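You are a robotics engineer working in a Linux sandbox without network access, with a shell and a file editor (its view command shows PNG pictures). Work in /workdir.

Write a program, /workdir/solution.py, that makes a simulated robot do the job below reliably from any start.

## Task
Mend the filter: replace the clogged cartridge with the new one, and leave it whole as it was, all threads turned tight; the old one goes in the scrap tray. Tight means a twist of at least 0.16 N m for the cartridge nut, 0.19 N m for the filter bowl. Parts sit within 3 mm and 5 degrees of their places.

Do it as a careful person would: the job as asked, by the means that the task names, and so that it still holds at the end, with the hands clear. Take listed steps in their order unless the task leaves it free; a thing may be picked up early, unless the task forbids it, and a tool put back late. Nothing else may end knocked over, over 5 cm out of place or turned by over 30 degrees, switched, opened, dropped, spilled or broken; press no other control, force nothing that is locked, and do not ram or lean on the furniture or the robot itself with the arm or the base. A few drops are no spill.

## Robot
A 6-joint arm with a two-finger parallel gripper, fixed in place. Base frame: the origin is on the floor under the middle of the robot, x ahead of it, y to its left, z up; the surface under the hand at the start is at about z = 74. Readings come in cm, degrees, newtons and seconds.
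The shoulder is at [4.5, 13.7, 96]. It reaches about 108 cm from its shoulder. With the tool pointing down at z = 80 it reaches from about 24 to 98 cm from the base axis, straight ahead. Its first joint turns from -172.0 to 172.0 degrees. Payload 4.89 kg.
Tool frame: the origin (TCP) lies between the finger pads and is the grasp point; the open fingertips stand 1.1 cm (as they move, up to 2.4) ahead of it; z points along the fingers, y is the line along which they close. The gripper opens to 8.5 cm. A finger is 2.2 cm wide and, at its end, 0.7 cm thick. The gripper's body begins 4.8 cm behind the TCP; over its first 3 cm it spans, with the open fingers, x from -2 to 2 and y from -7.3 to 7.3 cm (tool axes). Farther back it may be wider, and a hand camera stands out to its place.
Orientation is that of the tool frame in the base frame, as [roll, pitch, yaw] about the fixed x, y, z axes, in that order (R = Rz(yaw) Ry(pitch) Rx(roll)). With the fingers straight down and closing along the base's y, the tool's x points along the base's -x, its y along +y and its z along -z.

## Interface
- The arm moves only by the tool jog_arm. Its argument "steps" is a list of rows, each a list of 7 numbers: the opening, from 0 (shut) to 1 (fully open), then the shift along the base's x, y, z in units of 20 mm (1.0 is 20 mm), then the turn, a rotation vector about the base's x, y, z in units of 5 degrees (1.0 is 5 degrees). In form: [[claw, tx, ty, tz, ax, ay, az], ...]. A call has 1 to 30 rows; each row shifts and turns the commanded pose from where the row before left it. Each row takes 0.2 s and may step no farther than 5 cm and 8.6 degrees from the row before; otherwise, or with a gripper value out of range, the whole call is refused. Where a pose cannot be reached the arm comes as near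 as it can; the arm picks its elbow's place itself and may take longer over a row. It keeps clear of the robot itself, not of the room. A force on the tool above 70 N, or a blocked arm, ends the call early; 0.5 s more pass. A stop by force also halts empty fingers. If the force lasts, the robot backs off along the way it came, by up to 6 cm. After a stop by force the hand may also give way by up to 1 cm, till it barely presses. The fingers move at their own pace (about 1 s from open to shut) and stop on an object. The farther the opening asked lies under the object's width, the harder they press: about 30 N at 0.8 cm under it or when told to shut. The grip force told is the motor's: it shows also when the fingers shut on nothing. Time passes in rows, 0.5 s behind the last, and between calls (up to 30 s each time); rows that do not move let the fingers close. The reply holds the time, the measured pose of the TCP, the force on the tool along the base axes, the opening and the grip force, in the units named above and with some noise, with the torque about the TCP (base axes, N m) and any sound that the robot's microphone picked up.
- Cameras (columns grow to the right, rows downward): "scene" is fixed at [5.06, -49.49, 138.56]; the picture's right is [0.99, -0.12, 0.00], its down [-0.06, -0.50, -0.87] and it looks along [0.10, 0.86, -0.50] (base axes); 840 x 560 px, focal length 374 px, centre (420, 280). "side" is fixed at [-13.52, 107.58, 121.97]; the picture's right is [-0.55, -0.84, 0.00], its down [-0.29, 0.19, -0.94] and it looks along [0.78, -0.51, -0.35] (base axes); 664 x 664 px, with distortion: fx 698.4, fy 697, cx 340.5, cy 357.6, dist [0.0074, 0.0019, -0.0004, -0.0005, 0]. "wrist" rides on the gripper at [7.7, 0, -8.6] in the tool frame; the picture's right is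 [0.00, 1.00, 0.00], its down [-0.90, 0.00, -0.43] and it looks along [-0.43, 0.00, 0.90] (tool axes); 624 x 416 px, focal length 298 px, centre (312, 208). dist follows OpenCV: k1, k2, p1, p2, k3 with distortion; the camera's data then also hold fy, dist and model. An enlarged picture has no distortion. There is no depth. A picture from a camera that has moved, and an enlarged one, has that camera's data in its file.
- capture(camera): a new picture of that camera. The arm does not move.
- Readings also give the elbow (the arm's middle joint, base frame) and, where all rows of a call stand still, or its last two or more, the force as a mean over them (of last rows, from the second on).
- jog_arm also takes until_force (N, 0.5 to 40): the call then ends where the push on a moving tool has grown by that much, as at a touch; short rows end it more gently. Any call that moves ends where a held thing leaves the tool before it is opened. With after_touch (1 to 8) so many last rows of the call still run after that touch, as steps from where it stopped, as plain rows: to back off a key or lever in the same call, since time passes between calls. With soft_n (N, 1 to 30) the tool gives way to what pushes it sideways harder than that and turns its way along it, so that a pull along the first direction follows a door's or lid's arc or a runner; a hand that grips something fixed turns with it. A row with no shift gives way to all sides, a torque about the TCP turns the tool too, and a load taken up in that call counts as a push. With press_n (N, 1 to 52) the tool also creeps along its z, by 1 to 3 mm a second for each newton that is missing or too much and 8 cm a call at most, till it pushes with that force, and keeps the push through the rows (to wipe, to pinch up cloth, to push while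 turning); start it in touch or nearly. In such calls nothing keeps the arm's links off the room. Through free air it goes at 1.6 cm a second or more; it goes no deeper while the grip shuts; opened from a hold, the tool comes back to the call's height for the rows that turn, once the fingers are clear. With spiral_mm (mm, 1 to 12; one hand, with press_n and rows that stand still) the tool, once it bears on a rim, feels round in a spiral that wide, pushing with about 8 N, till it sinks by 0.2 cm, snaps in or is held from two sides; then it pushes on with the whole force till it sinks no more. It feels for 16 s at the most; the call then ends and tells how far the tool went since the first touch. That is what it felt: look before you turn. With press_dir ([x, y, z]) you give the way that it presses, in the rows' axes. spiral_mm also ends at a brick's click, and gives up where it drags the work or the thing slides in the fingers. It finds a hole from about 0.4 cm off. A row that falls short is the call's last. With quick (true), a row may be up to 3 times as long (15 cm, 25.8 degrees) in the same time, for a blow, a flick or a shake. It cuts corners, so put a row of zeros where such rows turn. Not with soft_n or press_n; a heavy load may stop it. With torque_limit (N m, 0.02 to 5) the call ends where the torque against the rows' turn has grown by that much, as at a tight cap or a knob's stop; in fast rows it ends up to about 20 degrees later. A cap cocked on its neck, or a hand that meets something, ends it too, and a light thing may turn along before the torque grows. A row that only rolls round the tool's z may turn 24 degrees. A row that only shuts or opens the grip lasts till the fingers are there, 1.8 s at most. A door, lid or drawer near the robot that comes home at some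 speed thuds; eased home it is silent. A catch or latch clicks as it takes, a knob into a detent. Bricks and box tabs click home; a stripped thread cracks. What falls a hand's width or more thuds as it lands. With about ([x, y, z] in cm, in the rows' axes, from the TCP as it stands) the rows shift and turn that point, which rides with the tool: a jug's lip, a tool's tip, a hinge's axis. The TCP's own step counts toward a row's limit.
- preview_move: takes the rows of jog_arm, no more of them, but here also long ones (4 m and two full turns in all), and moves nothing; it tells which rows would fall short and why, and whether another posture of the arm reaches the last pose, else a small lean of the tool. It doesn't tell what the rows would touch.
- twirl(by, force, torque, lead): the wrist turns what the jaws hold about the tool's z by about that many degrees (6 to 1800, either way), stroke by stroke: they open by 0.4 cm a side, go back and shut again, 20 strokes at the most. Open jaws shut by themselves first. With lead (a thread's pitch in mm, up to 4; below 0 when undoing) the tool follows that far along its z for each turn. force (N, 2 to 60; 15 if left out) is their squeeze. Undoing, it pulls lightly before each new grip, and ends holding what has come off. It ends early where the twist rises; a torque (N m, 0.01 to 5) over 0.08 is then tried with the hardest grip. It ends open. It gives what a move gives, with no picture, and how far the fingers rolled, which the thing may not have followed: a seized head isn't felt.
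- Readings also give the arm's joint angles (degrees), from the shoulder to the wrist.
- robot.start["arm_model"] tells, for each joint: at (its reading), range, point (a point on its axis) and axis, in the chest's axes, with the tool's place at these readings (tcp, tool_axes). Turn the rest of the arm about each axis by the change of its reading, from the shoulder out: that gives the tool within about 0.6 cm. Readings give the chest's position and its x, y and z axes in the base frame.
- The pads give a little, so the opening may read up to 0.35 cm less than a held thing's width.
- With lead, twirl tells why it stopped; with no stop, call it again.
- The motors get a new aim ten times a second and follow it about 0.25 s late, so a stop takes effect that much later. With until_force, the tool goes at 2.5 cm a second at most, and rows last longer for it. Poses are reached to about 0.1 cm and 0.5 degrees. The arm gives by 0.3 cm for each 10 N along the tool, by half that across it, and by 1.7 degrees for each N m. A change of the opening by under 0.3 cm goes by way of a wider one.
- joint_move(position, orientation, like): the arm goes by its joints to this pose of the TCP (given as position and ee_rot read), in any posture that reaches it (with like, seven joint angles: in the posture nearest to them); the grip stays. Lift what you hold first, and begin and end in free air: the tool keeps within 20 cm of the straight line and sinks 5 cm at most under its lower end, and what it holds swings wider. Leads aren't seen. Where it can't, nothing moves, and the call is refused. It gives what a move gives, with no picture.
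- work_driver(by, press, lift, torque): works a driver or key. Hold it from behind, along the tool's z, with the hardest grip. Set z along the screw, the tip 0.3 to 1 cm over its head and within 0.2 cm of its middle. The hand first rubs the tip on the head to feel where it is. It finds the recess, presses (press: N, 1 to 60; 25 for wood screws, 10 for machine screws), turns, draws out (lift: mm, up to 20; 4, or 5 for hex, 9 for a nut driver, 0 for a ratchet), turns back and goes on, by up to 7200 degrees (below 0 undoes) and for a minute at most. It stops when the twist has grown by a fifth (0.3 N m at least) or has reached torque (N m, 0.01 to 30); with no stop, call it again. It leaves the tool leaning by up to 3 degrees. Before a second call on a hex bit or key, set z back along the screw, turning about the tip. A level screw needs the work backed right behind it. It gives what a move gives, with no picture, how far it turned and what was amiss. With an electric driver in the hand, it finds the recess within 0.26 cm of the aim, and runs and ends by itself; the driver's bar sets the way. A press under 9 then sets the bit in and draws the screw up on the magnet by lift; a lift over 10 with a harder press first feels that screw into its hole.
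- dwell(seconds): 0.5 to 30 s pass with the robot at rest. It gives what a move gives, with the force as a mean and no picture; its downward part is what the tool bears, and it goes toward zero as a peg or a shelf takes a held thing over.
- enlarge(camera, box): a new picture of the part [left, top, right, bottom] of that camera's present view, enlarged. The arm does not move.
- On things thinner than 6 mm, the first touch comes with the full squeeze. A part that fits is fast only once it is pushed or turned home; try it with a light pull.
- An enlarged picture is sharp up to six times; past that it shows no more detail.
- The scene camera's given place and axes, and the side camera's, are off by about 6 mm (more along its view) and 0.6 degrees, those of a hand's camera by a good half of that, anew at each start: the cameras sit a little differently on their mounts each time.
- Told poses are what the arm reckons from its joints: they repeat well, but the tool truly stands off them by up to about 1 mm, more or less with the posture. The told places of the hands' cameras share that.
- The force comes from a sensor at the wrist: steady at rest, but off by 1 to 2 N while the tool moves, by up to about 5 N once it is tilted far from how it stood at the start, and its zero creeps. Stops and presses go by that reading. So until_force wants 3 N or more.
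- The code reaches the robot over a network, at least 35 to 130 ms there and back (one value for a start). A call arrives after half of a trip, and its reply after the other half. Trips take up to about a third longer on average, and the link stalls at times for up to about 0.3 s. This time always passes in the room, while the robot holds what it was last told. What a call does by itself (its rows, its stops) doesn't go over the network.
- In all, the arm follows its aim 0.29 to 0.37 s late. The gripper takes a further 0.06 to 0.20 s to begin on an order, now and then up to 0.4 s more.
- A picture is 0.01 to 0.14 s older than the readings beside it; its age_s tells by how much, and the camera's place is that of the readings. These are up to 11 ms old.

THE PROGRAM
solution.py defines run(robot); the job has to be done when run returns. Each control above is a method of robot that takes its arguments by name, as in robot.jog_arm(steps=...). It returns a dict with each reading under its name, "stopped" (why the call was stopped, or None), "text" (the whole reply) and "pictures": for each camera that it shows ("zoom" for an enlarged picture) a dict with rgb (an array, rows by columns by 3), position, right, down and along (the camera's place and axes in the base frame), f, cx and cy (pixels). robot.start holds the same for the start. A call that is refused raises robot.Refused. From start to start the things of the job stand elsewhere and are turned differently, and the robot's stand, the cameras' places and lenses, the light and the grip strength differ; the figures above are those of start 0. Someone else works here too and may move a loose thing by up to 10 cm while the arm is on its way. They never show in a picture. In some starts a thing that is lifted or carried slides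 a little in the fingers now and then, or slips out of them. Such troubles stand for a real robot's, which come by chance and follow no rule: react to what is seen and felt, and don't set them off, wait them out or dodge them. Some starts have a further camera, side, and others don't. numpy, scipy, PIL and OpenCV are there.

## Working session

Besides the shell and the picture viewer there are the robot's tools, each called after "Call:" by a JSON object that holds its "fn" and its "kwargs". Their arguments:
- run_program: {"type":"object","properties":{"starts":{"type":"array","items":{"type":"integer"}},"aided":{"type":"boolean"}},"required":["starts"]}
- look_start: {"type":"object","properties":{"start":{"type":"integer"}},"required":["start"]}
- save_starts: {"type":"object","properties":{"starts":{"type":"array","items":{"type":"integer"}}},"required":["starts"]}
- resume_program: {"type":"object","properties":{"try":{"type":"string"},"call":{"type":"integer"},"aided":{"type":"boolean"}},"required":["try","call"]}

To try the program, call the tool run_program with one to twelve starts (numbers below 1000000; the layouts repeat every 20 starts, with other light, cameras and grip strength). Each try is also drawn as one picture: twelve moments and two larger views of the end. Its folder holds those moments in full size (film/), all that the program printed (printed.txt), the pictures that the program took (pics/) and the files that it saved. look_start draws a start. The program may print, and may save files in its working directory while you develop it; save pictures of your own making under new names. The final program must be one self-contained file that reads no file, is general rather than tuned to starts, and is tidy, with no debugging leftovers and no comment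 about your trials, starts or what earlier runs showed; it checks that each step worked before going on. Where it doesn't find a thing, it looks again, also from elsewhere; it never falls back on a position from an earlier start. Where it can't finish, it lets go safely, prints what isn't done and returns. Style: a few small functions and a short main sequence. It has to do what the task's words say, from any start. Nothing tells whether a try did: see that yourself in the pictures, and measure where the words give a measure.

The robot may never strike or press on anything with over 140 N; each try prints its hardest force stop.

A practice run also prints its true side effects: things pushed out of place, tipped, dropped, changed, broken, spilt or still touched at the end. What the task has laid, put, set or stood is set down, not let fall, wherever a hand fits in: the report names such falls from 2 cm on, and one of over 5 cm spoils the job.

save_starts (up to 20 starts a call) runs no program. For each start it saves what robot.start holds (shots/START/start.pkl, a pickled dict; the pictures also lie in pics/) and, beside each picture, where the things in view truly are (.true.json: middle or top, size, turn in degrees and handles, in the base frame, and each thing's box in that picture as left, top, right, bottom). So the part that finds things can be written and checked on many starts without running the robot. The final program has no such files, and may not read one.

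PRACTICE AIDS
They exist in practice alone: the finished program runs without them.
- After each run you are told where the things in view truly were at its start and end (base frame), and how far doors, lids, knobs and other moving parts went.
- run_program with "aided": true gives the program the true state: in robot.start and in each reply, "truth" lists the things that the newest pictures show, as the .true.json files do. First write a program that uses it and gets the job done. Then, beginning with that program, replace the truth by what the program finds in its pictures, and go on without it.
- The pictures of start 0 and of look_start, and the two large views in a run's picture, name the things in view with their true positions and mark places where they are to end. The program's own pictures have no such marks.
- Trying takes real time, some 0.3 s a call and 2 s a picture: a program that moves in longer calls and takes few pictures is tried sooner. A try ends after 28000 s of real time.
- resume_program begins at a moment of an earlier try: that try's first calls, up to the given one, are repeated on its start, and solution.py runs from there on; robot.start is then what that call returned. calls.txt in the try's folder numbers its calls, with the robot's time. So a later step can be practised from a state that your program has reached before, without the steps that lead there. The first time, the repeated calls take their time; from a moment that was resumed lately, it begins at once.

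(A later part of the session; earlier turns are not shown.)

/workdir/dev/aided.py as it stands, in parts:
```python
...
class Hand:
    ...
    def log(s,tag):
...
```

View /workdir/m.png

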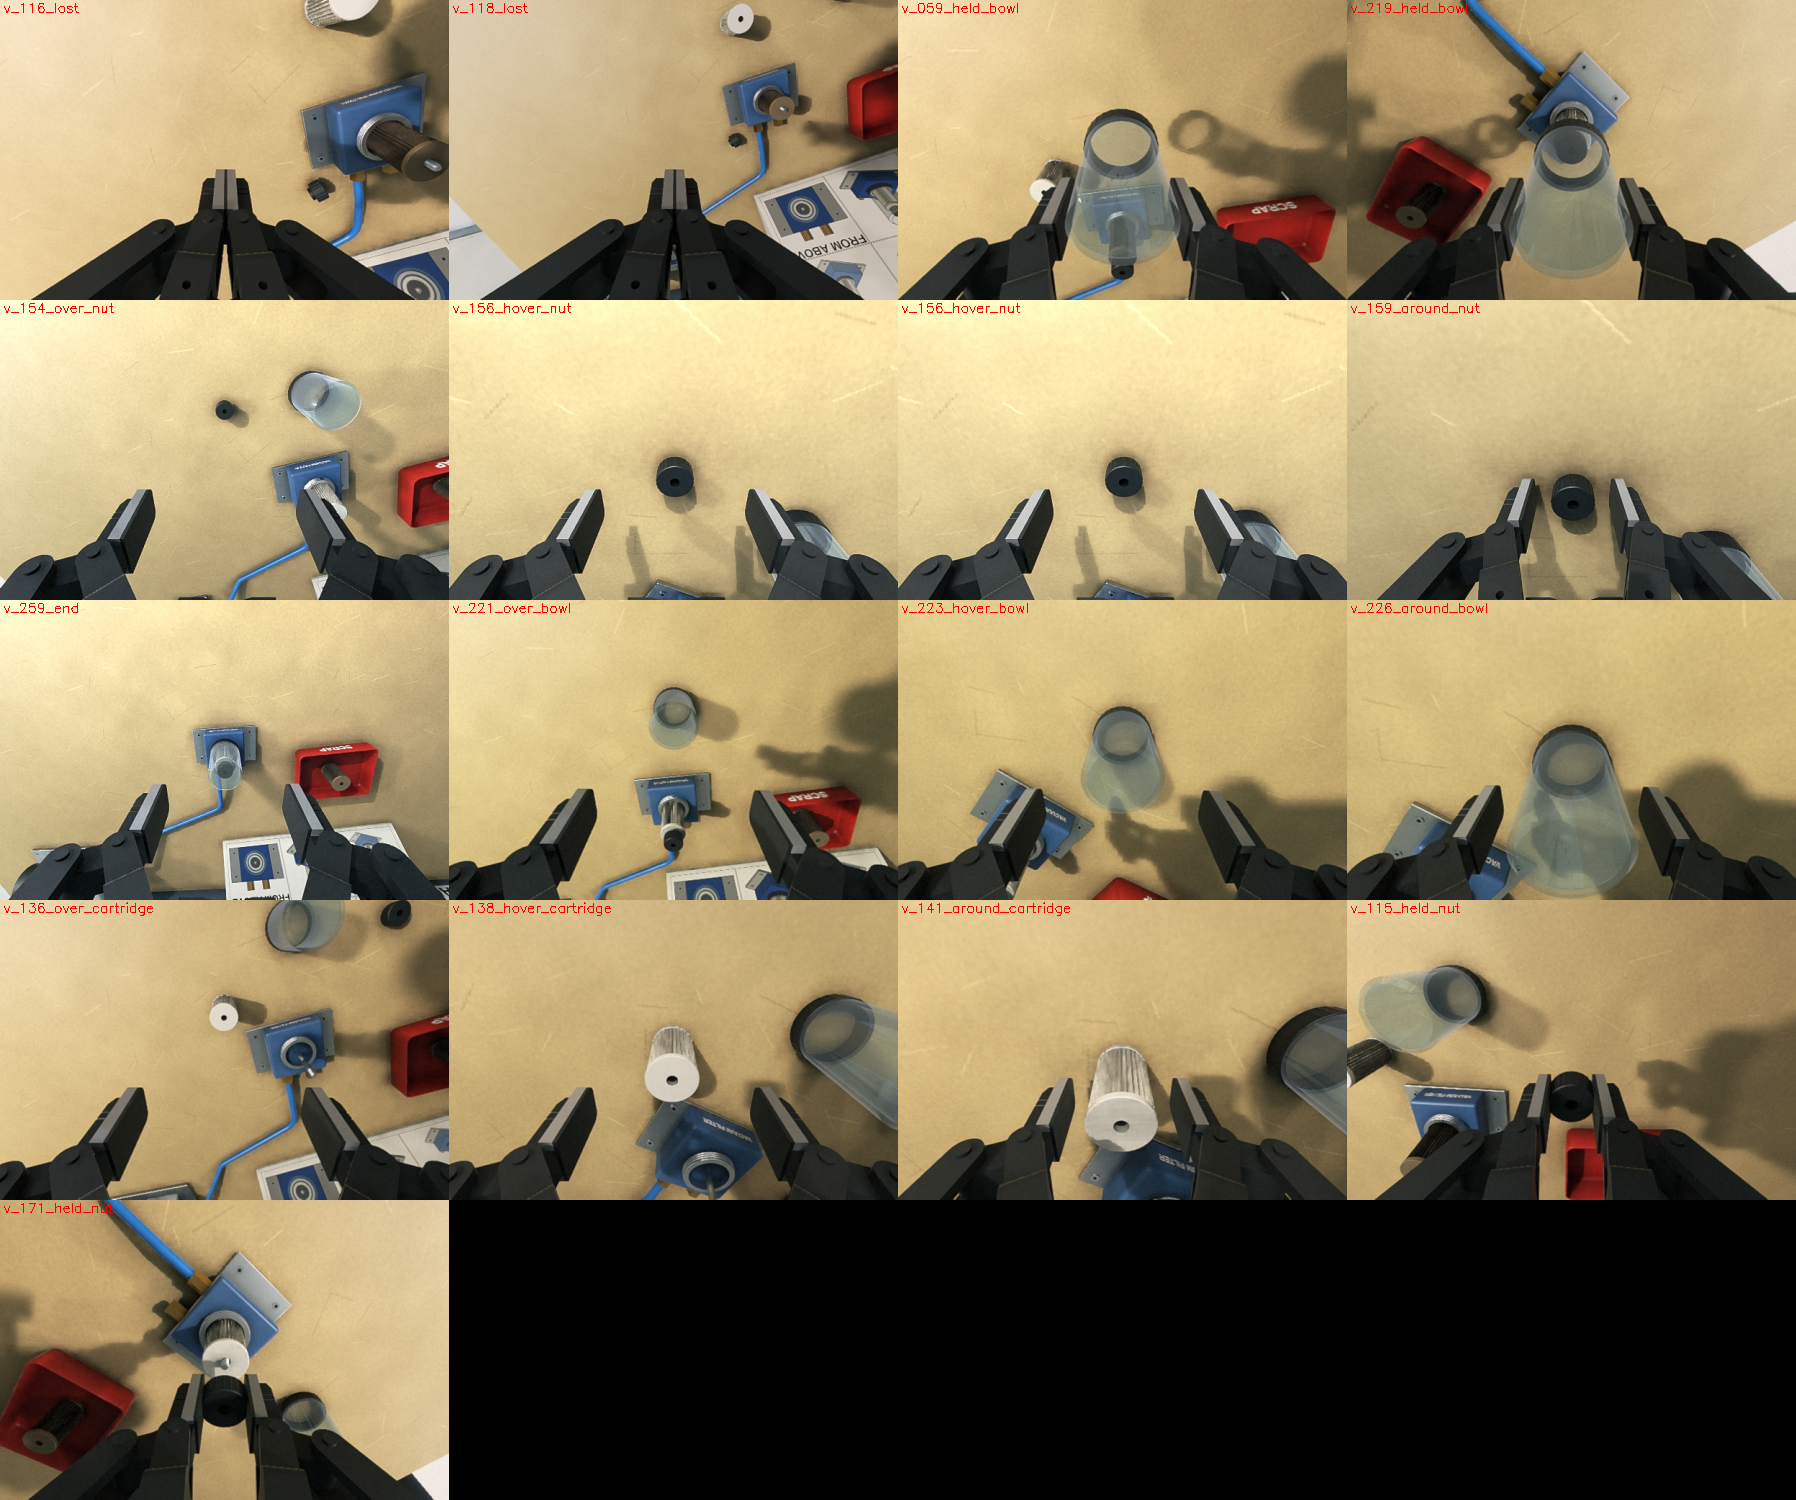

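```bash
cd /workdir; cat > dev/tint.py <<'E'
import cv2, numpy as np, glob, sys
fs=[glob.glob(g)[0] for g in ['runs/014_start1/v_166*png','runs/017_start15/v_*_over_nut.png','runs/017_start19/v_*hover_bowl.png','runs/017_start10/v_118*png','runs/016_start8/v_*old.png','runs/017_start17/v_*_over_bowl.png']]
rows=[]
for f in fs:
    im=cv2.imread(f); x=np.log(cv2.GaussianBlur(im[...,::-1].astype(np.float32),(0,0),0.8)+4)
    b=np.median(x[:200].reshape(-1,3),0); d=x-b
    cool=d[...,2]-d[...,0]; light=d[...,1]; gr=d[...,1]-d[...,0]
    print(f,np.exp(b).round(), b[2]-b[0])
    cm=cv2.applyColorMap(np.clip((cool/(b[0]-b[2])+0.5)/2.5*255,0,255).astype(np.uint8),cv2.COLORMAP_TURBO)
    rows.append(np.hstack([im,cm]))
cv2.imwrite('m.png',cv2.resize(np.vstack([np.hstack(rows[i:i+2]) for i in range(0,6,2)]),None,fx=0.65,fy=0.65,interpolation=cv2.INTER_AREA))
E
python3 dev/tint.py
```

```text
runs/014_start1/v_166_over_cartridge.png [194. 174. 128.] -0.4196825
runs/017_start15/v_154_over_nut.png [241. 221. 166.] -0.37069798
runs/017_start19/v_223_hover_bowl.png [220. 196. 133.] -0.5030074
runs/017_start10/v_118_lost.png [202. 178. 133.] -0.4169693
runs/016_start8/v_123_old.png [204. 180. 127.] -0.4699688
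runs/017_start17/v_226_over_bowl.png [209. 193. 144.] -0.3735385
```

View /workdir/m.png

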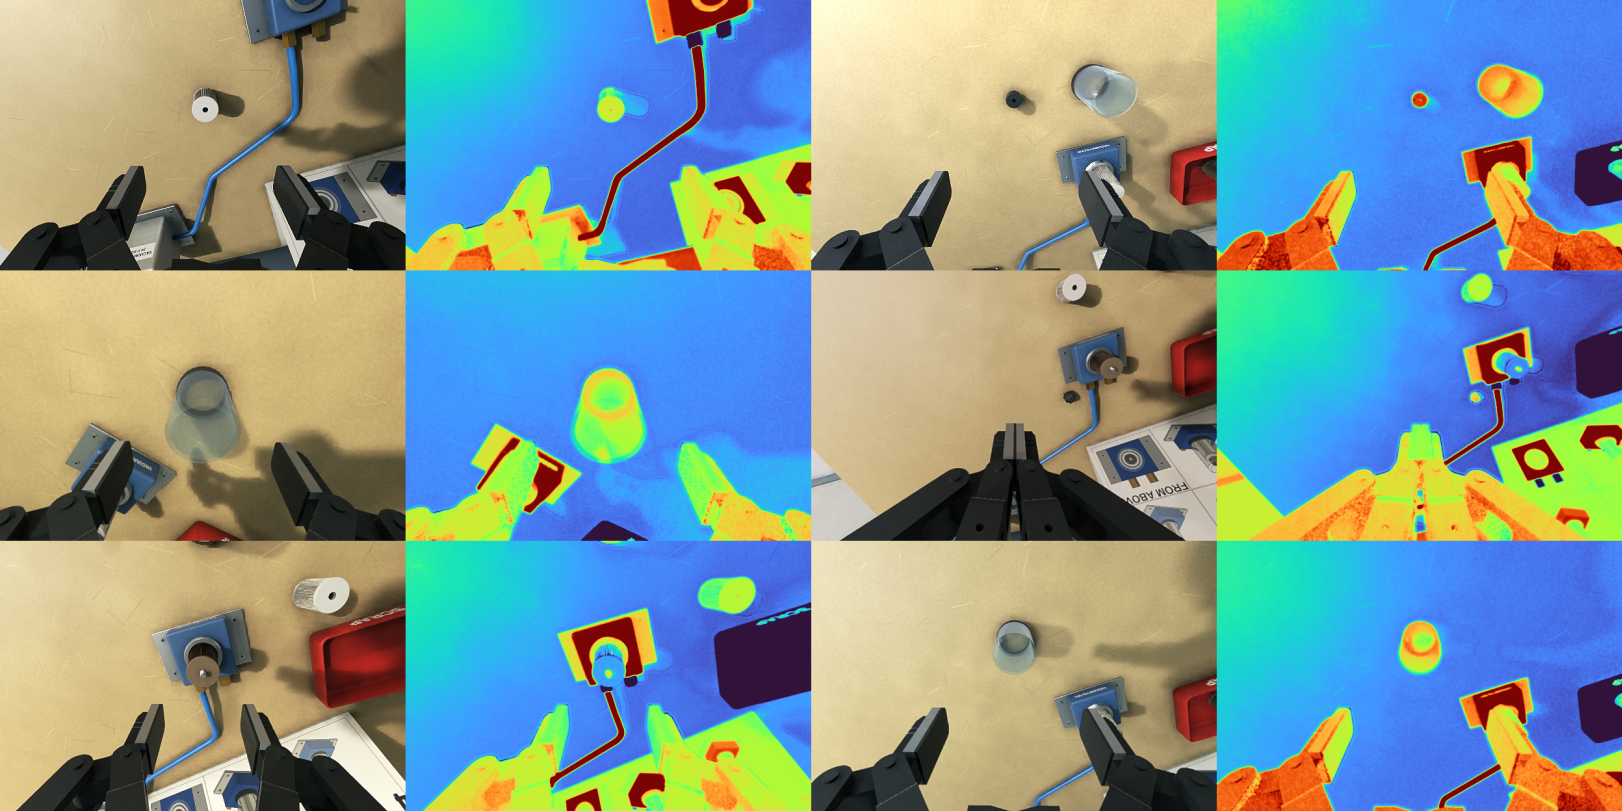

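```bash
cd /workdir && ls && cat dev/aided.py && ls runs | tail -40
```

```text
dev
e1.py
e2.py
e3.py
e4.py
e5.py
e6.py
e7.py
e8.py
e9.py
lib.py
m.png
m_scene.png
m_side.png
m_wrist.png
mo.py
mont.py
pics
runs
shots
show.py
solution.py
start0
import json
from collections import namedtuple
import numpy as np, cv2
from scipy.spatial.transform import Rotation
LOG=open('log.txt','w',buffering=1)
def L(*a): print(*a,file=LOG)
SKIP=("joints allow a turn about the tool's z of",'time_s','position','ee_rot','force','torque','gripper_width','grasp_force','joint angles','elbow','chest position','chest axes','mean force')
BENCH = 74.0
Part = namedtuple('Part', 'name width height grip seat pitch turns twist')
BOWL = Part('filter bowl', 5.5, 8.8, 6.3, 3.4, 0.2, 3, 0.35)
NUT = Part('cartridge nut', 2.45, 1.8, 2.55, 8.9, 0.1, 6, 0.3)
OLD = Part('clogged cartridge', 3.4, 5.5, 4.7, 3.4, 0, 0, 0)
NEW = OLD._replace(name='new cartridge')
class Stuck(Exception): pass
def attitude(yaw, tilt=0.0):
    return Rotation.from_euler('yz', [180 - tilt, yaw], degrees=True)
class Hand:
    def __init__(self, robot):
        self.robot, self.now = robot, robot.start
        self.opening = 1.0; self.tilt=0; self.held=None; self.T={}; self.n=0
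        self.resync(); self.log('start')
    def log(s,tag):
        r=s.now
        for t in r['truth']: s.T[t['name']]=t
        extra=[l[:70] for l in r['text'].split('\n') if l.split(':')[0] not in SKIP]
        h=''
        if s.held:
            t=s.T[s.held.name]; R=Rotation.from_euler('xyz',r['ee_rot'],degrees=True)
            h=f"HELD {s.held.name} {np.round(R.inv().apply(np.array(t['centre'])-s.position),1).tolist()} tilt{t['tilt']} at{t['centre']}"
        L(f"{s.n} {tag} t{r['time_s']} p{r['position']} F{r.get('mean force',r['force'])} Tz{r['torque'][2]} w{r['gripper_width']} g{r['grasp_force']:.0f}",h,*extra)
    @property
    def position(self): return np.array(self.now['position'], float)
    @property
    def middle(self): return self.now['joint angles'][0]
    def resync(self):
        self.aim = self.position
        self.rotation = Rotation.from_euler('xyz', self.now['ee_rot'], degrees=True)
        x, y, _ = self.rotation.apply([0, 1, 0])
        joints = self.now['joint angles']
        rough = joints[0] - joints[-1]
        self.yaw = rough + (np.degrees(np.arctan2(-x, y)) - rough + 180) % 360 - 180
    def send(self, shifts, turns, tag='', **options):
        rows = [[float(v) for v in (self.opening, *np.divide(s, 2), *np.divide(t, 5))] for s, t in zip(shifts, turns)]
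        self.now = self.robot.jog_arm(steps=rows, **options); self.n+=1
        self.log(tag)
        return self.now['stopped']
    def move(self, to=None, yaw=None, pace=2.5, turn=8.0, **options):
        to = self.aim if to is None else np.array(to, float)
        yaw = self.yaw if yaw is None else yaw
        start, shift = self.aim, to - self.aim
        count = int(max(1, np.ceil(np.linalg.norm(shift) / pace), np.ceil(abs(yaw - self.yaw) / turn)))
        poses = [self.rotation] + [attitude(y) for y in np.linspace(self.yaw, yaw, count + 1)[1:]]
        turns = [(b * a.inv()).as_rotvec(degrees=True) for a, b in zip(poses, poses[1:])]
        for first in range(0, count, 30):
            chunk = turns[first:first + 30]
            if self.send([shift / count] * len(chunk), chunk, 'move', **options):
                if "row's line" in self.now['stopped'] or "row's line" in self.now['text']:
                    self.aim = start + shift * ((self.position - start) @ shift) / (shift @ shift)
                    self.rotation=poses[-1]
                else: self.resync()
                return False
        self.aim, self.yaw, self.rotation = to, yaw, poses[-1]
        return True
    def settle(self):
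        for _ in range(4):
            miss = self.aim - self.position
            if np.linalg.norm(miss[:2]) < 0.06: return
            self.send([miss*0.8],[np.zeros(3)],'settle')
    def rise(self, by, **o): return self.move(self.aim + [0, 0, by], **o)
    def grip(self, width):
        self.opening = min(1.0, width / 8.5)
        self.send([np.zeros(3)], [np.zeros(3)], 'grip')
        return self.now['gripper_width']
    def look(s,tag):
        r=s.robot.capture(camera='wrist'); s.n+=1
        for t in r['truth']: s.T[t['name']]=t
        p=r['pictures']['wrist']
        cv2.imwrite(f'v_{s.n:03d}_{tag}.png',p['rgb'][...,::-1])
        json.dump({'cam':{k:np.asarray(v).tolist() for k,v in p.items() if k!='rgb'},'truth':s.T,'position':s.now['position'],'ee_rot':s.now['ee_rot'],'w':s.now['gripper_width']},open(f'v_{s.n:03d}_{tag}.json','w'))
    def where(s,name):
        t=s.T[name]; return np.array(t.get('centre',t.get('top')),float)
def bearing(xy): return np.degrees(np.arctan2(xy[1],xy[0]))
def feel_axis(hand, xy):
    z = BENCH + BOWL.seat + BOWL.grip
    hand.move([*xy, z + 6], bearing(xy)); hand.move([*xy, z], pace=0.5, until_force=8)
    for k in range(4):
        hand.move(yaw=bearing(xy) - 90 * (k % 2), turn=23)
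        hand.move([*xy,z])
        hand.grip(0)
        across = hand.rotation.apply([0, 1, 0])[:2]
        xy = xy + across * ((hand.position[:2] - xy) @ across)
        hand.grip(BOWL.width + 1.6)
    return xy
def stroke(hand, part, by, step, **o):
    hand.rise(part.pitch*by/2/360)
    if not hand.move(yaw=hand.yaw+by, turn=step, **o): return False
    hand.rise(part.pitch*by/2/360)
    return True
def unscrew(hand, axis, part):
    z = BENCH + part.seat + part.grip
    hand.grip(part.width + 1.6)
    hand.move([*axis, max(z,hand.aim[2])]); hand.move([*axis, z+1]); hand.settle(); hand.move([*axis, z],pace=0.5,until_force=8)
    for k in range(part.turns + 3):
        hand.move(yaw=hand.middle - 160, turn=23)
        hand.grip(0); hand.held=part
        stroke(hand, part, 320, 20, torque_limit=1.0)
        z = hand.aim[2]; z0=hand.position[2]
        if k>=part.turns-1:
            hand.rise(0.5)
            if hand.position[2]-z0>0.25: return
            hand.rise(-0.5)
        hand.held=None
        hand.grip(part.width + 1.6)
    raise Stuck('unscrew')
def check(hand,part):
    if abs(hand.now['gripper_width']-part.width)>0.4:
        hand.robot.dwell(seconds=2); hand.look('lost'); hand.move([*hand.aim[:2],104]); hand.look('lost'); L('LOST',hand.T[part.name]); raise Stuck('lost '+part.name)
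def carry(hand, part, xy, yaw=None):
    z=BENCH+11.8+part.grip
    hand.move([*hand.aim[:2],z],pace=1.5); check(hand,part)
    hand.move([*xy,z], bearing(xy) if yaw is None else yaw); check(hand,part)
    hand.look('held_'+part.name.split()[-1])
def set_down(hand, part, floor):
    hand.move([*hand.aim[:2],floor+part.grip+1.5],pace=1.5); check(hand,part)
    hand.rise(-2.5,pace=0.12,until_force=4); check(hand,part)
    hand.grip(part.width+2); hand.held=None
    hand.move([*hand.aim[:2],92])
def pick(hand, part, off):
    for k in range(4):
        xy=hand.where(part.name)[:2]+off
        hand.move([*hand.aim[:2],96]); hand.grip(8.5)
        hand.move([*xy,96], bearing(xy)); hand.look('over_'+part.name.split()[-1])
        hand.move([*xy,BENCH+part.height+3], bearing(xy)+45); hand.look('hover_'+part.name.split()[-1])
        new=hand.where(part.name)[:2]+off
        if np.linalg.norm(new-xy)>0.5:
            L('MOVED hover',part.name,xy,new); continue
        hand.grip(part.width+2.2)
        hand.move([*xy,BENCH+part.grip],pace=0.5,until_force=6); hand.look('around_'+part.name.split()[-1])
        new=hand.where(part.name)[:2]+off
        if np.linalg.norm(new-xy)>0.5:
            L('MOVED low',part.name,xy,new); continue
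        break
    hand.grip(0); hand.grip(part.width+1.6); hand.move(yaw=hand.yaw-90,turn=23); hand.held=part; hand.grip(0); check(hand,part)
    hand.look('grip_'+part.name.split()[-1])
def seat(hand, part, axis):
    z=BENCH+part.seat+part.grip+part.pitch*part.turns
    hand.settle()
    hand.rise(z-0.6-hand.aim[2],pace=0.25,until_force=5); check(hand,part)
    if hand.position[2]-z>0.2:
        L('SEAT spiral',part.name,round(hand.position[2]-z,2))
        hand.send([np.zeros(3)]*3,[np.zeros(3)]*3,'spiral',press_n=6,spiral_mm=5); hand.resync(); check(hand,part)
    L('SEAT',part.name,round(hand.position[2]-z,2))
    if hand.position[2]-z>0.2 and hand.where(part.name)[2]-part.height/2>z-part.grip+0.15: raise Stuck('seat '+part.name)
def screw(hand, part, axis):
    hand.rise(-0.1)
    for k in range(part.turns+3):
        if not stroke(hand, part, hand.middle-160-hand.yaw, 12, torque_limit=0.1): break
        hand.held=None
        hand.grip(part.width+1.6); hand.move(yaw=hand.middle+160,turn=23); hand.grip(0)
    hand.held=part
    hand.now=hand.robot.twirl(by=150,force=30,torque=part.twist,lead=part.pitch*10); hand.n+=1; hand.log('twirl'); hand.resync(); hand.held=None
    hand.opening=min(1,(part.width+1.6)/8.5)
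    hand.move([*axis,94])
def run(robot):
    hand=Hand(robot)
    try:
        F=hand.where(BOWL.name)[:2]; u=F/np.linalg.norm(F); v=np.array([-u[1],u[0]])
        hand.move([*hand.aim[:2],112]); hand.move([*(u*60),115],bearing(F)); hand.look('survey')
        hand.move([*(F-u*10),108],bearing(F)); hand.look('survey')
        hand.move([*F,96],bearing(F)); hand.look('filter')
        axis=feel_axis(hand,F); off=axis-F; L('OFF',off)
        C=hand.where(NEW.name)[:2]
        spots=[F-u*15+v*s for s in (0,-12,12)]+[F-u*3-v*15]
        spots=[s for s in spots if np.linalg.norm(s-C)>10]
        unscrew(hand,axis,BOWL); carry(hand,BOWL,spots[0]); set_down(hand,BOWL,BENCH)
        unscrew(hand,axis,NUT); carry(hand,NUT,spots[1]); set_down(hand,NUT,BENCH)
        hand.grip(5.2); hand.move([*axis,92],bearing(axis)); hand.look('old'); hand.settle(); hand.move([*axis,BENCH+OLD.seat+OLD.grip],pace=1); hand.held=OLD; hand.grip(0)
        carry(hand,OLD,hand.where('scrap')[:2],48); set_down(hand,OLD,74.4)
        pick(hand,NEW,off); carry(hand,NEW,axis); seat(hand,NEW,axis); hand.grip(5); hand.held=None
        for part in (NUT,BOWL):
            pick(hand,part,off); carry(hand,part,axis,bearing(axis)+140); seat(hand,part,axis); screw(hand,part,axis)
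        hand.move([*(F-u*10),105],bearing(F)); hand.look('end')
    except Stuck as e:
        print('STUCK',e)
003_start0
004_start0
005_start0
006_start0
007_start0
008_start0
009_start0
010_start0
011_start0
012_start0
013_start1
013_start2
013_start3
013_start4
013_start5
013_start6
013_start7
013_start8
014_start1
015_start1
016_start13
016_start2
016_start3
016_start4
016_start5
016_start6
016_start7
016_start8
017_start10
017_start11
017_start12
017_start14
017_start15
017_start16
017_start17
017_start18
017_start19
017_start22
017_start33
017_start9
```

```bash
cd /workdir && ls runs/017_start8 2>/dev/null | head -80; cat dev/tint.py; cat mo.py; cat shots/0/*.true.json | head -100; ls shots/0 shots/0/pics
```

```text
import cv2, numpy as np, glob, sys
fs=[glob.glob(g)[0] for g in ['runs/014_start1/v_166*png','runs/017_start15/v_*_over_nut.png','runs/017_start19/v_*hover_bowl.png','runs/017_start10/v_118*png','runs/016_start8/v_*old.png','runs/017_start17/v_*_over_bowl.png']]
rows=[]
for f in fs:
    im=cv2.imread(f); x=np.log(cv2.GaussianBlur(im[...,::-1].astype(np.float32),(0,0),0.8)+4)
    b=np.median(x[:200].reshape(-1,3),0); d=x-b
    cool=d[...,2]-d[...,0]; light=d[...,1]; gr=d[...,1]-d[...,0]
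    print(f,np.exp(b).round(), b[2]-b[0])
    cm=cv2.applyColorMap(np.clip((cool/(b[0]-b[2])+0.5)/2.5*255,0,255).astype(np.uint8),cv2.COLORMAP_TURBO)
    rows.append(np.hstack([im,cm]))
cv2.imwrite('m.png',cv2.resize(np.vstack([np.hstack(rows[i:i+2]) for i in range(0,6,2)]),None,fx=0.65,fy=0.65,interpolation=cv2.INTER_AREA))
import sys, cv2, numpy as np
out=sys.argv[1]; n=int(sys.argv[2]); sc=float(sys.argv[3]); fs=sys.argv[4:]
ims=[]
for f in fs:
    im=cv2.imread(f); im=cv2.resize(im,None,fx=sc,fy=sc,interpolation=cv2.INTER_AREA if sc<1 else cv2.INTER_CUBIC)
    cv2.putText(im,f.split('/')[-1][:-4],(3,12),0,0.45,(0,0,255),1); ims.append(im)
h=max(i.shape[0] for i in ims); w=max(i.shape[1] for i in ims)
C=np.zeros((h*((len(ims)+n-1)//n),w*n,3),np.uint8)
for k,i in enumerate(ims): C[k//n*h:k//n*h+i.shape[0],k%n*w:k%n*w+i.shape[1]]=i
cv2.imwrite(out,C)
shots/0:
pics
start.pkl

shots/0/pics:
000_scene.json
000_scene.png
000_scene.true.json
000_side.json
000_side.png
000_side.true.json
000_wrist.json
000_wrist.png
000_wrist.true.jsoncat: 'shots/0/*.true.json': No such file or directory
```

```bash
cd /workdir && ls runs/017_start9 | head -80; cat shots/0/pics/000_scene.true.json | head -c 3000; echo; cat runs/017_start9/v_*filter.json | head -c 2500
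```

```text
calls.txt
film
film.png
log.txt
pics
printed.txt
solution.py
v_003_survey.json
v_003_survey.png
v_005_survey.json
v_005_survey.png
v_007_filter.json
v_007_filter.png
v_060_held_bowl.json
v_060_held_bowl.png
v_116_held_nut.json
v_116_held_nut.png
v_123_old.json
v_123_old.png
v_129_held_cartridge.json
v_129_held_cartridge.png
v_137_over_cartridge.json
v_137_over_cartridge.png
v_139_hover_cartridge.json
v_139_hover_cartridge.png
v_143_over_cartridge.json
v_143_over_cartridge.png
v_145_hover_cartridge.json
v_145_hover_cartridge.png
v_148_around_cartridge.json
v_148_around_cartridge.png
v_153_grip_cartridge.json
v_153_grip_cartridge.png
v_156_held_cartridge.json
v_156_held_cartridge.png
v_166_over_nut.json
v_166_over_nut.png
v_168_hover_nut.json
v_168_hover_nut.png
v_171_around_nut.json
v_171_around_nut.png
v_176_grip_nut.json
v_176_grip_nut.png
v_179_held_nut.json
v_179_held_nut.png
v_228_over_bowl.json
v_228_over_bowl.png
v_230_hover_bowl.json
v_230_hover_bowl.png
v_233_around_bowl.json
v_233_around_bowl.png
v_238_grip_bowl.json
v_238_grip_bowl.png
v_241_held_bowl.json
v_241_held_bowl.png
v_269_end.json
v_269_end.png
{"time_s": 0.0, "things": [{"name": "new cartridge", "centre": [59.7, 44.3, 76.7], "size": [3.4, 3.4, 5.5], "yaw": 164.0, "tilt": 0, "foot_top_z": [74.0, 79.5], "box": [553, 277, 568, 297]}, {"name": "cartridge nut", "centre": [62.9, 55.9, 83.8], "size": [2.5, 2.5, 1.8], "yaw": -45.0, "tilt": 0, "foot_top_z": [82.9, 84.7], "box": [554, 246, 563, 254]}, {"name": "filter bowl", "centre": [62.9, 55.9, 81.8], "size": [5.6, 5.5, 8.8], "yaw": -45.0, "tilt": 0, "foot_top_z": [77.4, 86.2], "box": [546, 241, 568, 271]}, {"name": "clogged cartridge", "centre": [62.9, 55.9, 80.1], "size": [3.4, 3.4, 5.5], "yaw": -45.0, "tilt": 0, "foot_top_z": [77.4, 82.9], "box":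 [550, 251, 563, 267]}, {"name": "scrap", "top": [52.3, 76.4, 74.4], "size": [14.4, 10.4], "yaw": -42.0}]}
{"cam": {"position": [53.31, 40.64, 104.68], "right": [-0.6066, 0.795, -0.0003], "down": [0.7193, 0.549, 0.4256], "along": [0.3385, 0.2579, -0.9049], "f": 297.5, "cx": 312.0, "cy": 208.0, "age_s": 0.021}, "truth": {"new cartridge": {"name": "new cartridge", "centre": [51.1, 36.7, 76.7], "size": [3.4, 3.4, 5.5], "yaw": 43.0, "tilt": 0, "foot_top_z": [74.0, 79.5]}, "cartridge nut": {"name": "cartridge nut", "centre": [59.4, 45.3, 83.8], "size": [2.5, 2.5, 1.8], "yaw": -45.0, "tilt": 0, "foot_top_z": [82.9, 84.7]}, "filter bowl": {"name": "filter bowl", "centre": [59.4, 45.3, 81.8], "size": [5.6, 5.5, 8.8], "yaw": -45.0, "tilt": 0, "foot_top_z": [77.4, 86.2]}, "clogged cartridge": {"name": "clogged cartridge", "centre": [59.4, 45.3, 80.1], "size": [3.4, 3.4, 5.5], "yaw": -45.0, "tilt": 0, "foot_top_z": [77.4, 82.9]}, "scrap": {"name": "scrap", "top": [48.8, 65.8, 74.4], "size": [14.4, 10.4], "yaw": -42.0}, "scrap tray": {"name": "scrap tray", "centre": [48.8, 65.8, 75.7], "size": [15.0, 11.0, 3.5], "yaw": -42.0, "tilt": 0, "foot_top_z": [74.0, 77.5]}, "leaflet": {"name": "leaflet", "centre": [65.0, 80.1, 87.3], "size": [42.0, 19.3, 26.5], "yaw": -36.0, "tilt": 0, "foot_top_z": [74.0, 100.5]}}, "position": [59.41, 45.25, 95.98], "ee_rot": [-179.9, -0.3, -142.8], "w": 8.53}
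```

View /workdir/start0/pics/000_scene.png

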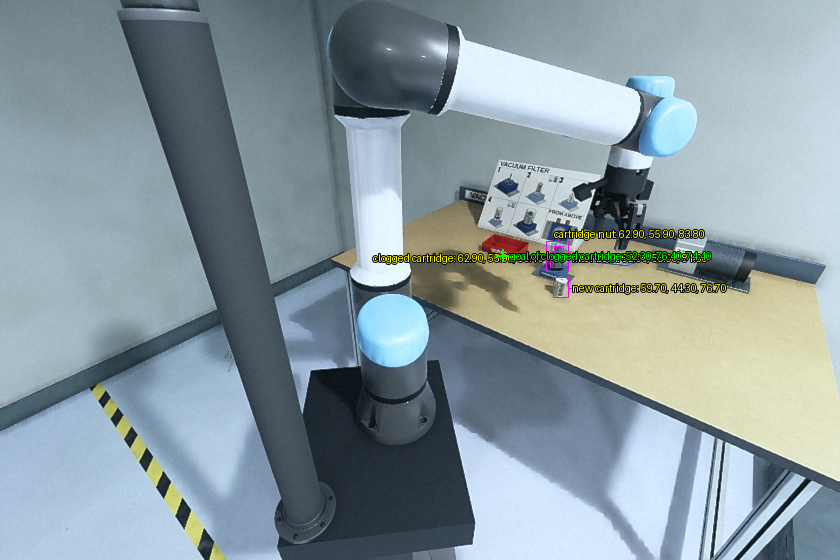

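```bash
cd /workdir && python mo.py m.png 3 0.8 $(ls runs/017_start9/v_*.png | head -18)
```

```text
(no output)
```

View /workdir/m.png

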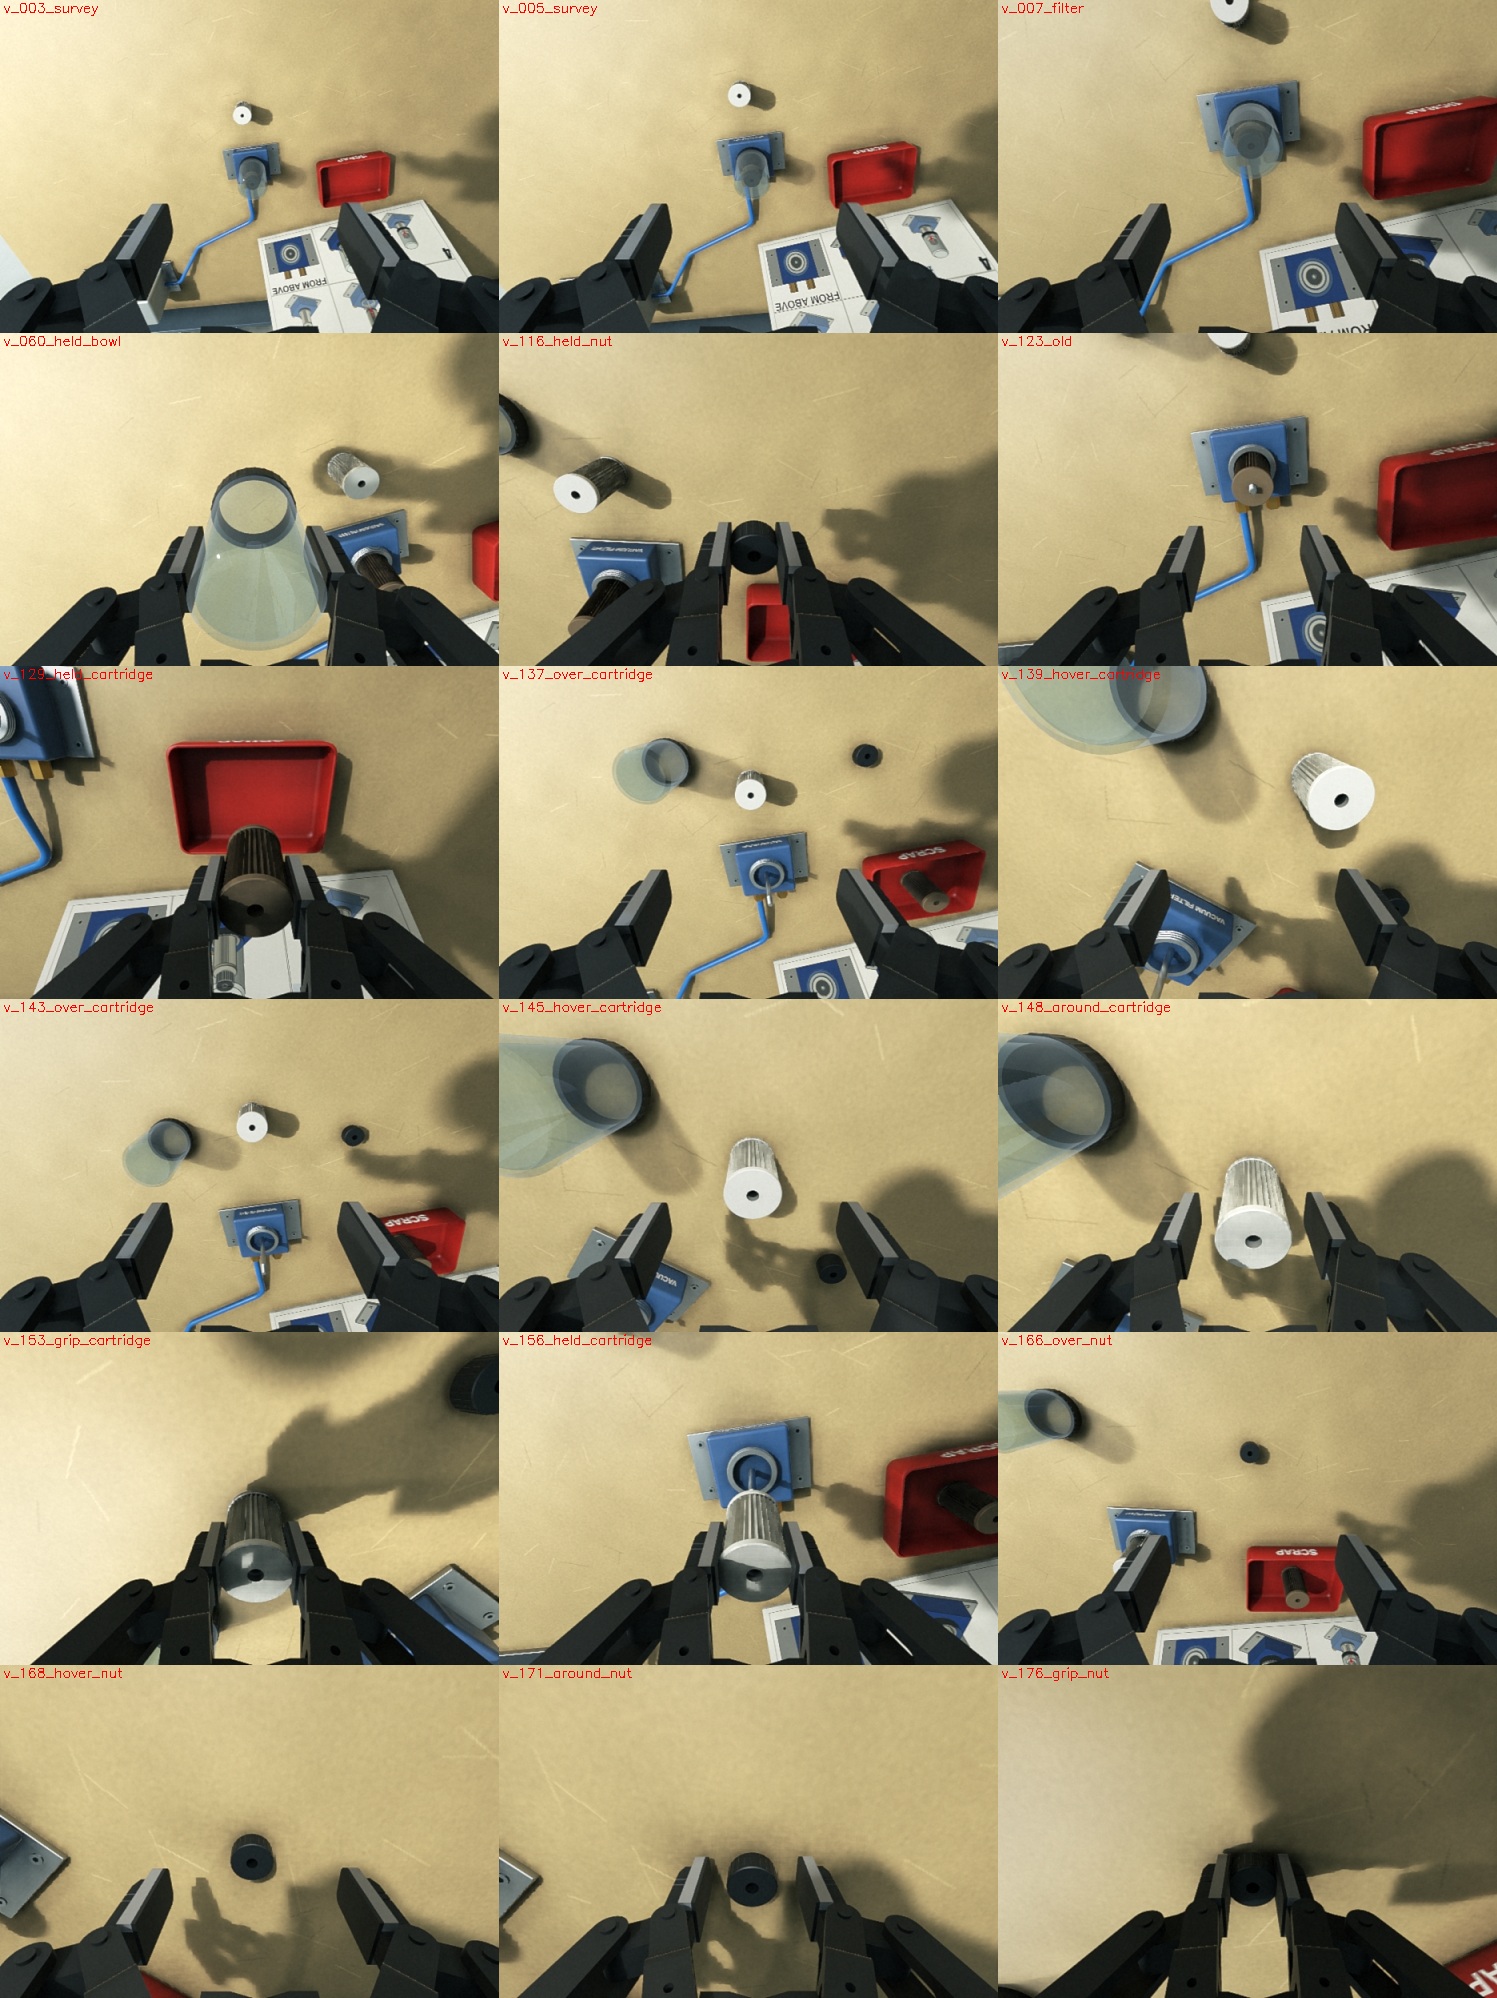

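```bash
cd /workdir && python - <<'E'
import pickle,glob,numpy as np
for s in range(20):
    d=pickle.load(open(f'shots/{s}/start.pkl','rb'))
    w=d['pictures']['wrist']; sc=d['pictures']['scene']
    print(s, w['rgb'].shape, w['f'], w['cx'], w['cy'], w.get('dist'), sc['rgb'].shape, sc['f'], sc.get('dist'), list(d['pictures']))
print(d.keys())
E
grep -h -A1 "SEAT spiral" runs/01[67]*/log.txt | cut -c1-330 | head -20; ls runs/01[467]*/v_*.png | wc -l
```

```text
0 (416, 624, 3) 297.5 312.0 208.0 None (560, 840, 3) 373.8 None ['scene', 'wrist', 'side']
1 (416, 624, 3) 297.5 312.0 208.0 None (560, 840, 3) 357.8 None ['scene', 'wrist', 'side']
2 (416, 624, 3) 297.5 312.0 208.0 None (560, 840, 3) 356.1 None ['scene', 'wrist', 'side']
3 (416, 624, 3) 297.5 312.0 208.0 None (560, 840, 3) 394.7 None ['scene', 'wrist', 'side']
4 (416, 624, 3) 297.5 312.0 208.0 None (560, 840, 3) 416.2 None ['scene', 'wrist', 'side']
5 (416, 624, 3) 297.5 312.0 208.0 None (560, 840, 3) 342.7 None ['scene', 'wrist', 'side']
6 (416, 624, 3) 297.5 312.0 208.0 None (560, 840, 3) 331.4 None ['scene', 'wrist', 'side']
7 (416, 624, 3) 297.5 312.0 208.0 None (560, 840, 3) 290.6 None ['scene', 'wrist', 'side']
8 (416, 624, 3) 297.5 312.0 208.0 None (560, 840, 3) 317.3 None ['scene', 'wrist', 'side']
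9 (416, 624, 3) 297.5 312.0 208.0 None (560, 840, 3) 413.5 None ['scene', 'wrist', 'side']
10 (416, 624, 3) 297.5 312.0 208.0 None (560, 840, 3) 372.8 None ['scene', 'wrist', 'side']
11 (416, 624, 3) 297.5 312.0 208.0 None (560, 840, 3) 371.6 None ['scene', 'wrist', 'side']
12 (416, 624, 3) 297.5 312.0 208.0 None (560, 840, 3) 355.0 None ['scene', 'wrist', 'side']
13 (416, 624, 3) 297.5 312.0 208.0 None (560, 840, 3) 314.9 None ['scene', 'wrist', 'side']
14 (416, 624, 3) 297.5 312.0 208.0 None (560, 840, 3) 368.3 None ['scene', 'wrist', 'side']
15 (416, 624, 3) 297.5 312.0 208.0 None (560, 840, 3) 399.5 None ['scene', 'wrist', 'side']
16 (416, 624, 3) 297.5 312.0 208.0 None (560, 840, 3) 418.2 None ['scene', 'wrist', 'side']
17 (416, 624, 3) 297.5 312.0 208.0 None (560, 840, 3) 322.1 None ['scene', 'wrist', 'side']
18 (416, 624, 3) 297.5 312.0 208.0 None (560, 840, 3) 430.8 None ['scene', 'wrist', 'side']
19 (416, 624, 3) 297.5 312.0 208.0 None (560, 840, 3) 431.7 None ['scene', 'wrist', 'side']
dict_keys(['stopped', 'text', 'time_s', 'position', 'ee_rot', 'force', 'torque', 'gripper_width', 'grasp_force', 'joint angles', 'elbow', 'chest position', 'chest axes', 'pictures', 'arm_model'])
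SEAT spiral filter bowl 0.79
222 spiral t403.7 p[55.83, 41.75, 85.09] F[-0.37, -0.77, 5.93] Tz0.02 w5.51 g40 HELD filter bowl [0.1, 0.0, 2.7] tilt0 at[55.9, 41.7, 82.4] the tool went since the first touch: [0.0, 0.0, 0.0] stopped in row 3: it sank and bears again, or is held from two sides; 
411
```

```bash
cd /workdir && python mo.py m.png 4 0.6 $(for r in runs/016* runs/017*; do ls $r/v_*survey.png | tail -1; done)
```

```text
(no output)
```

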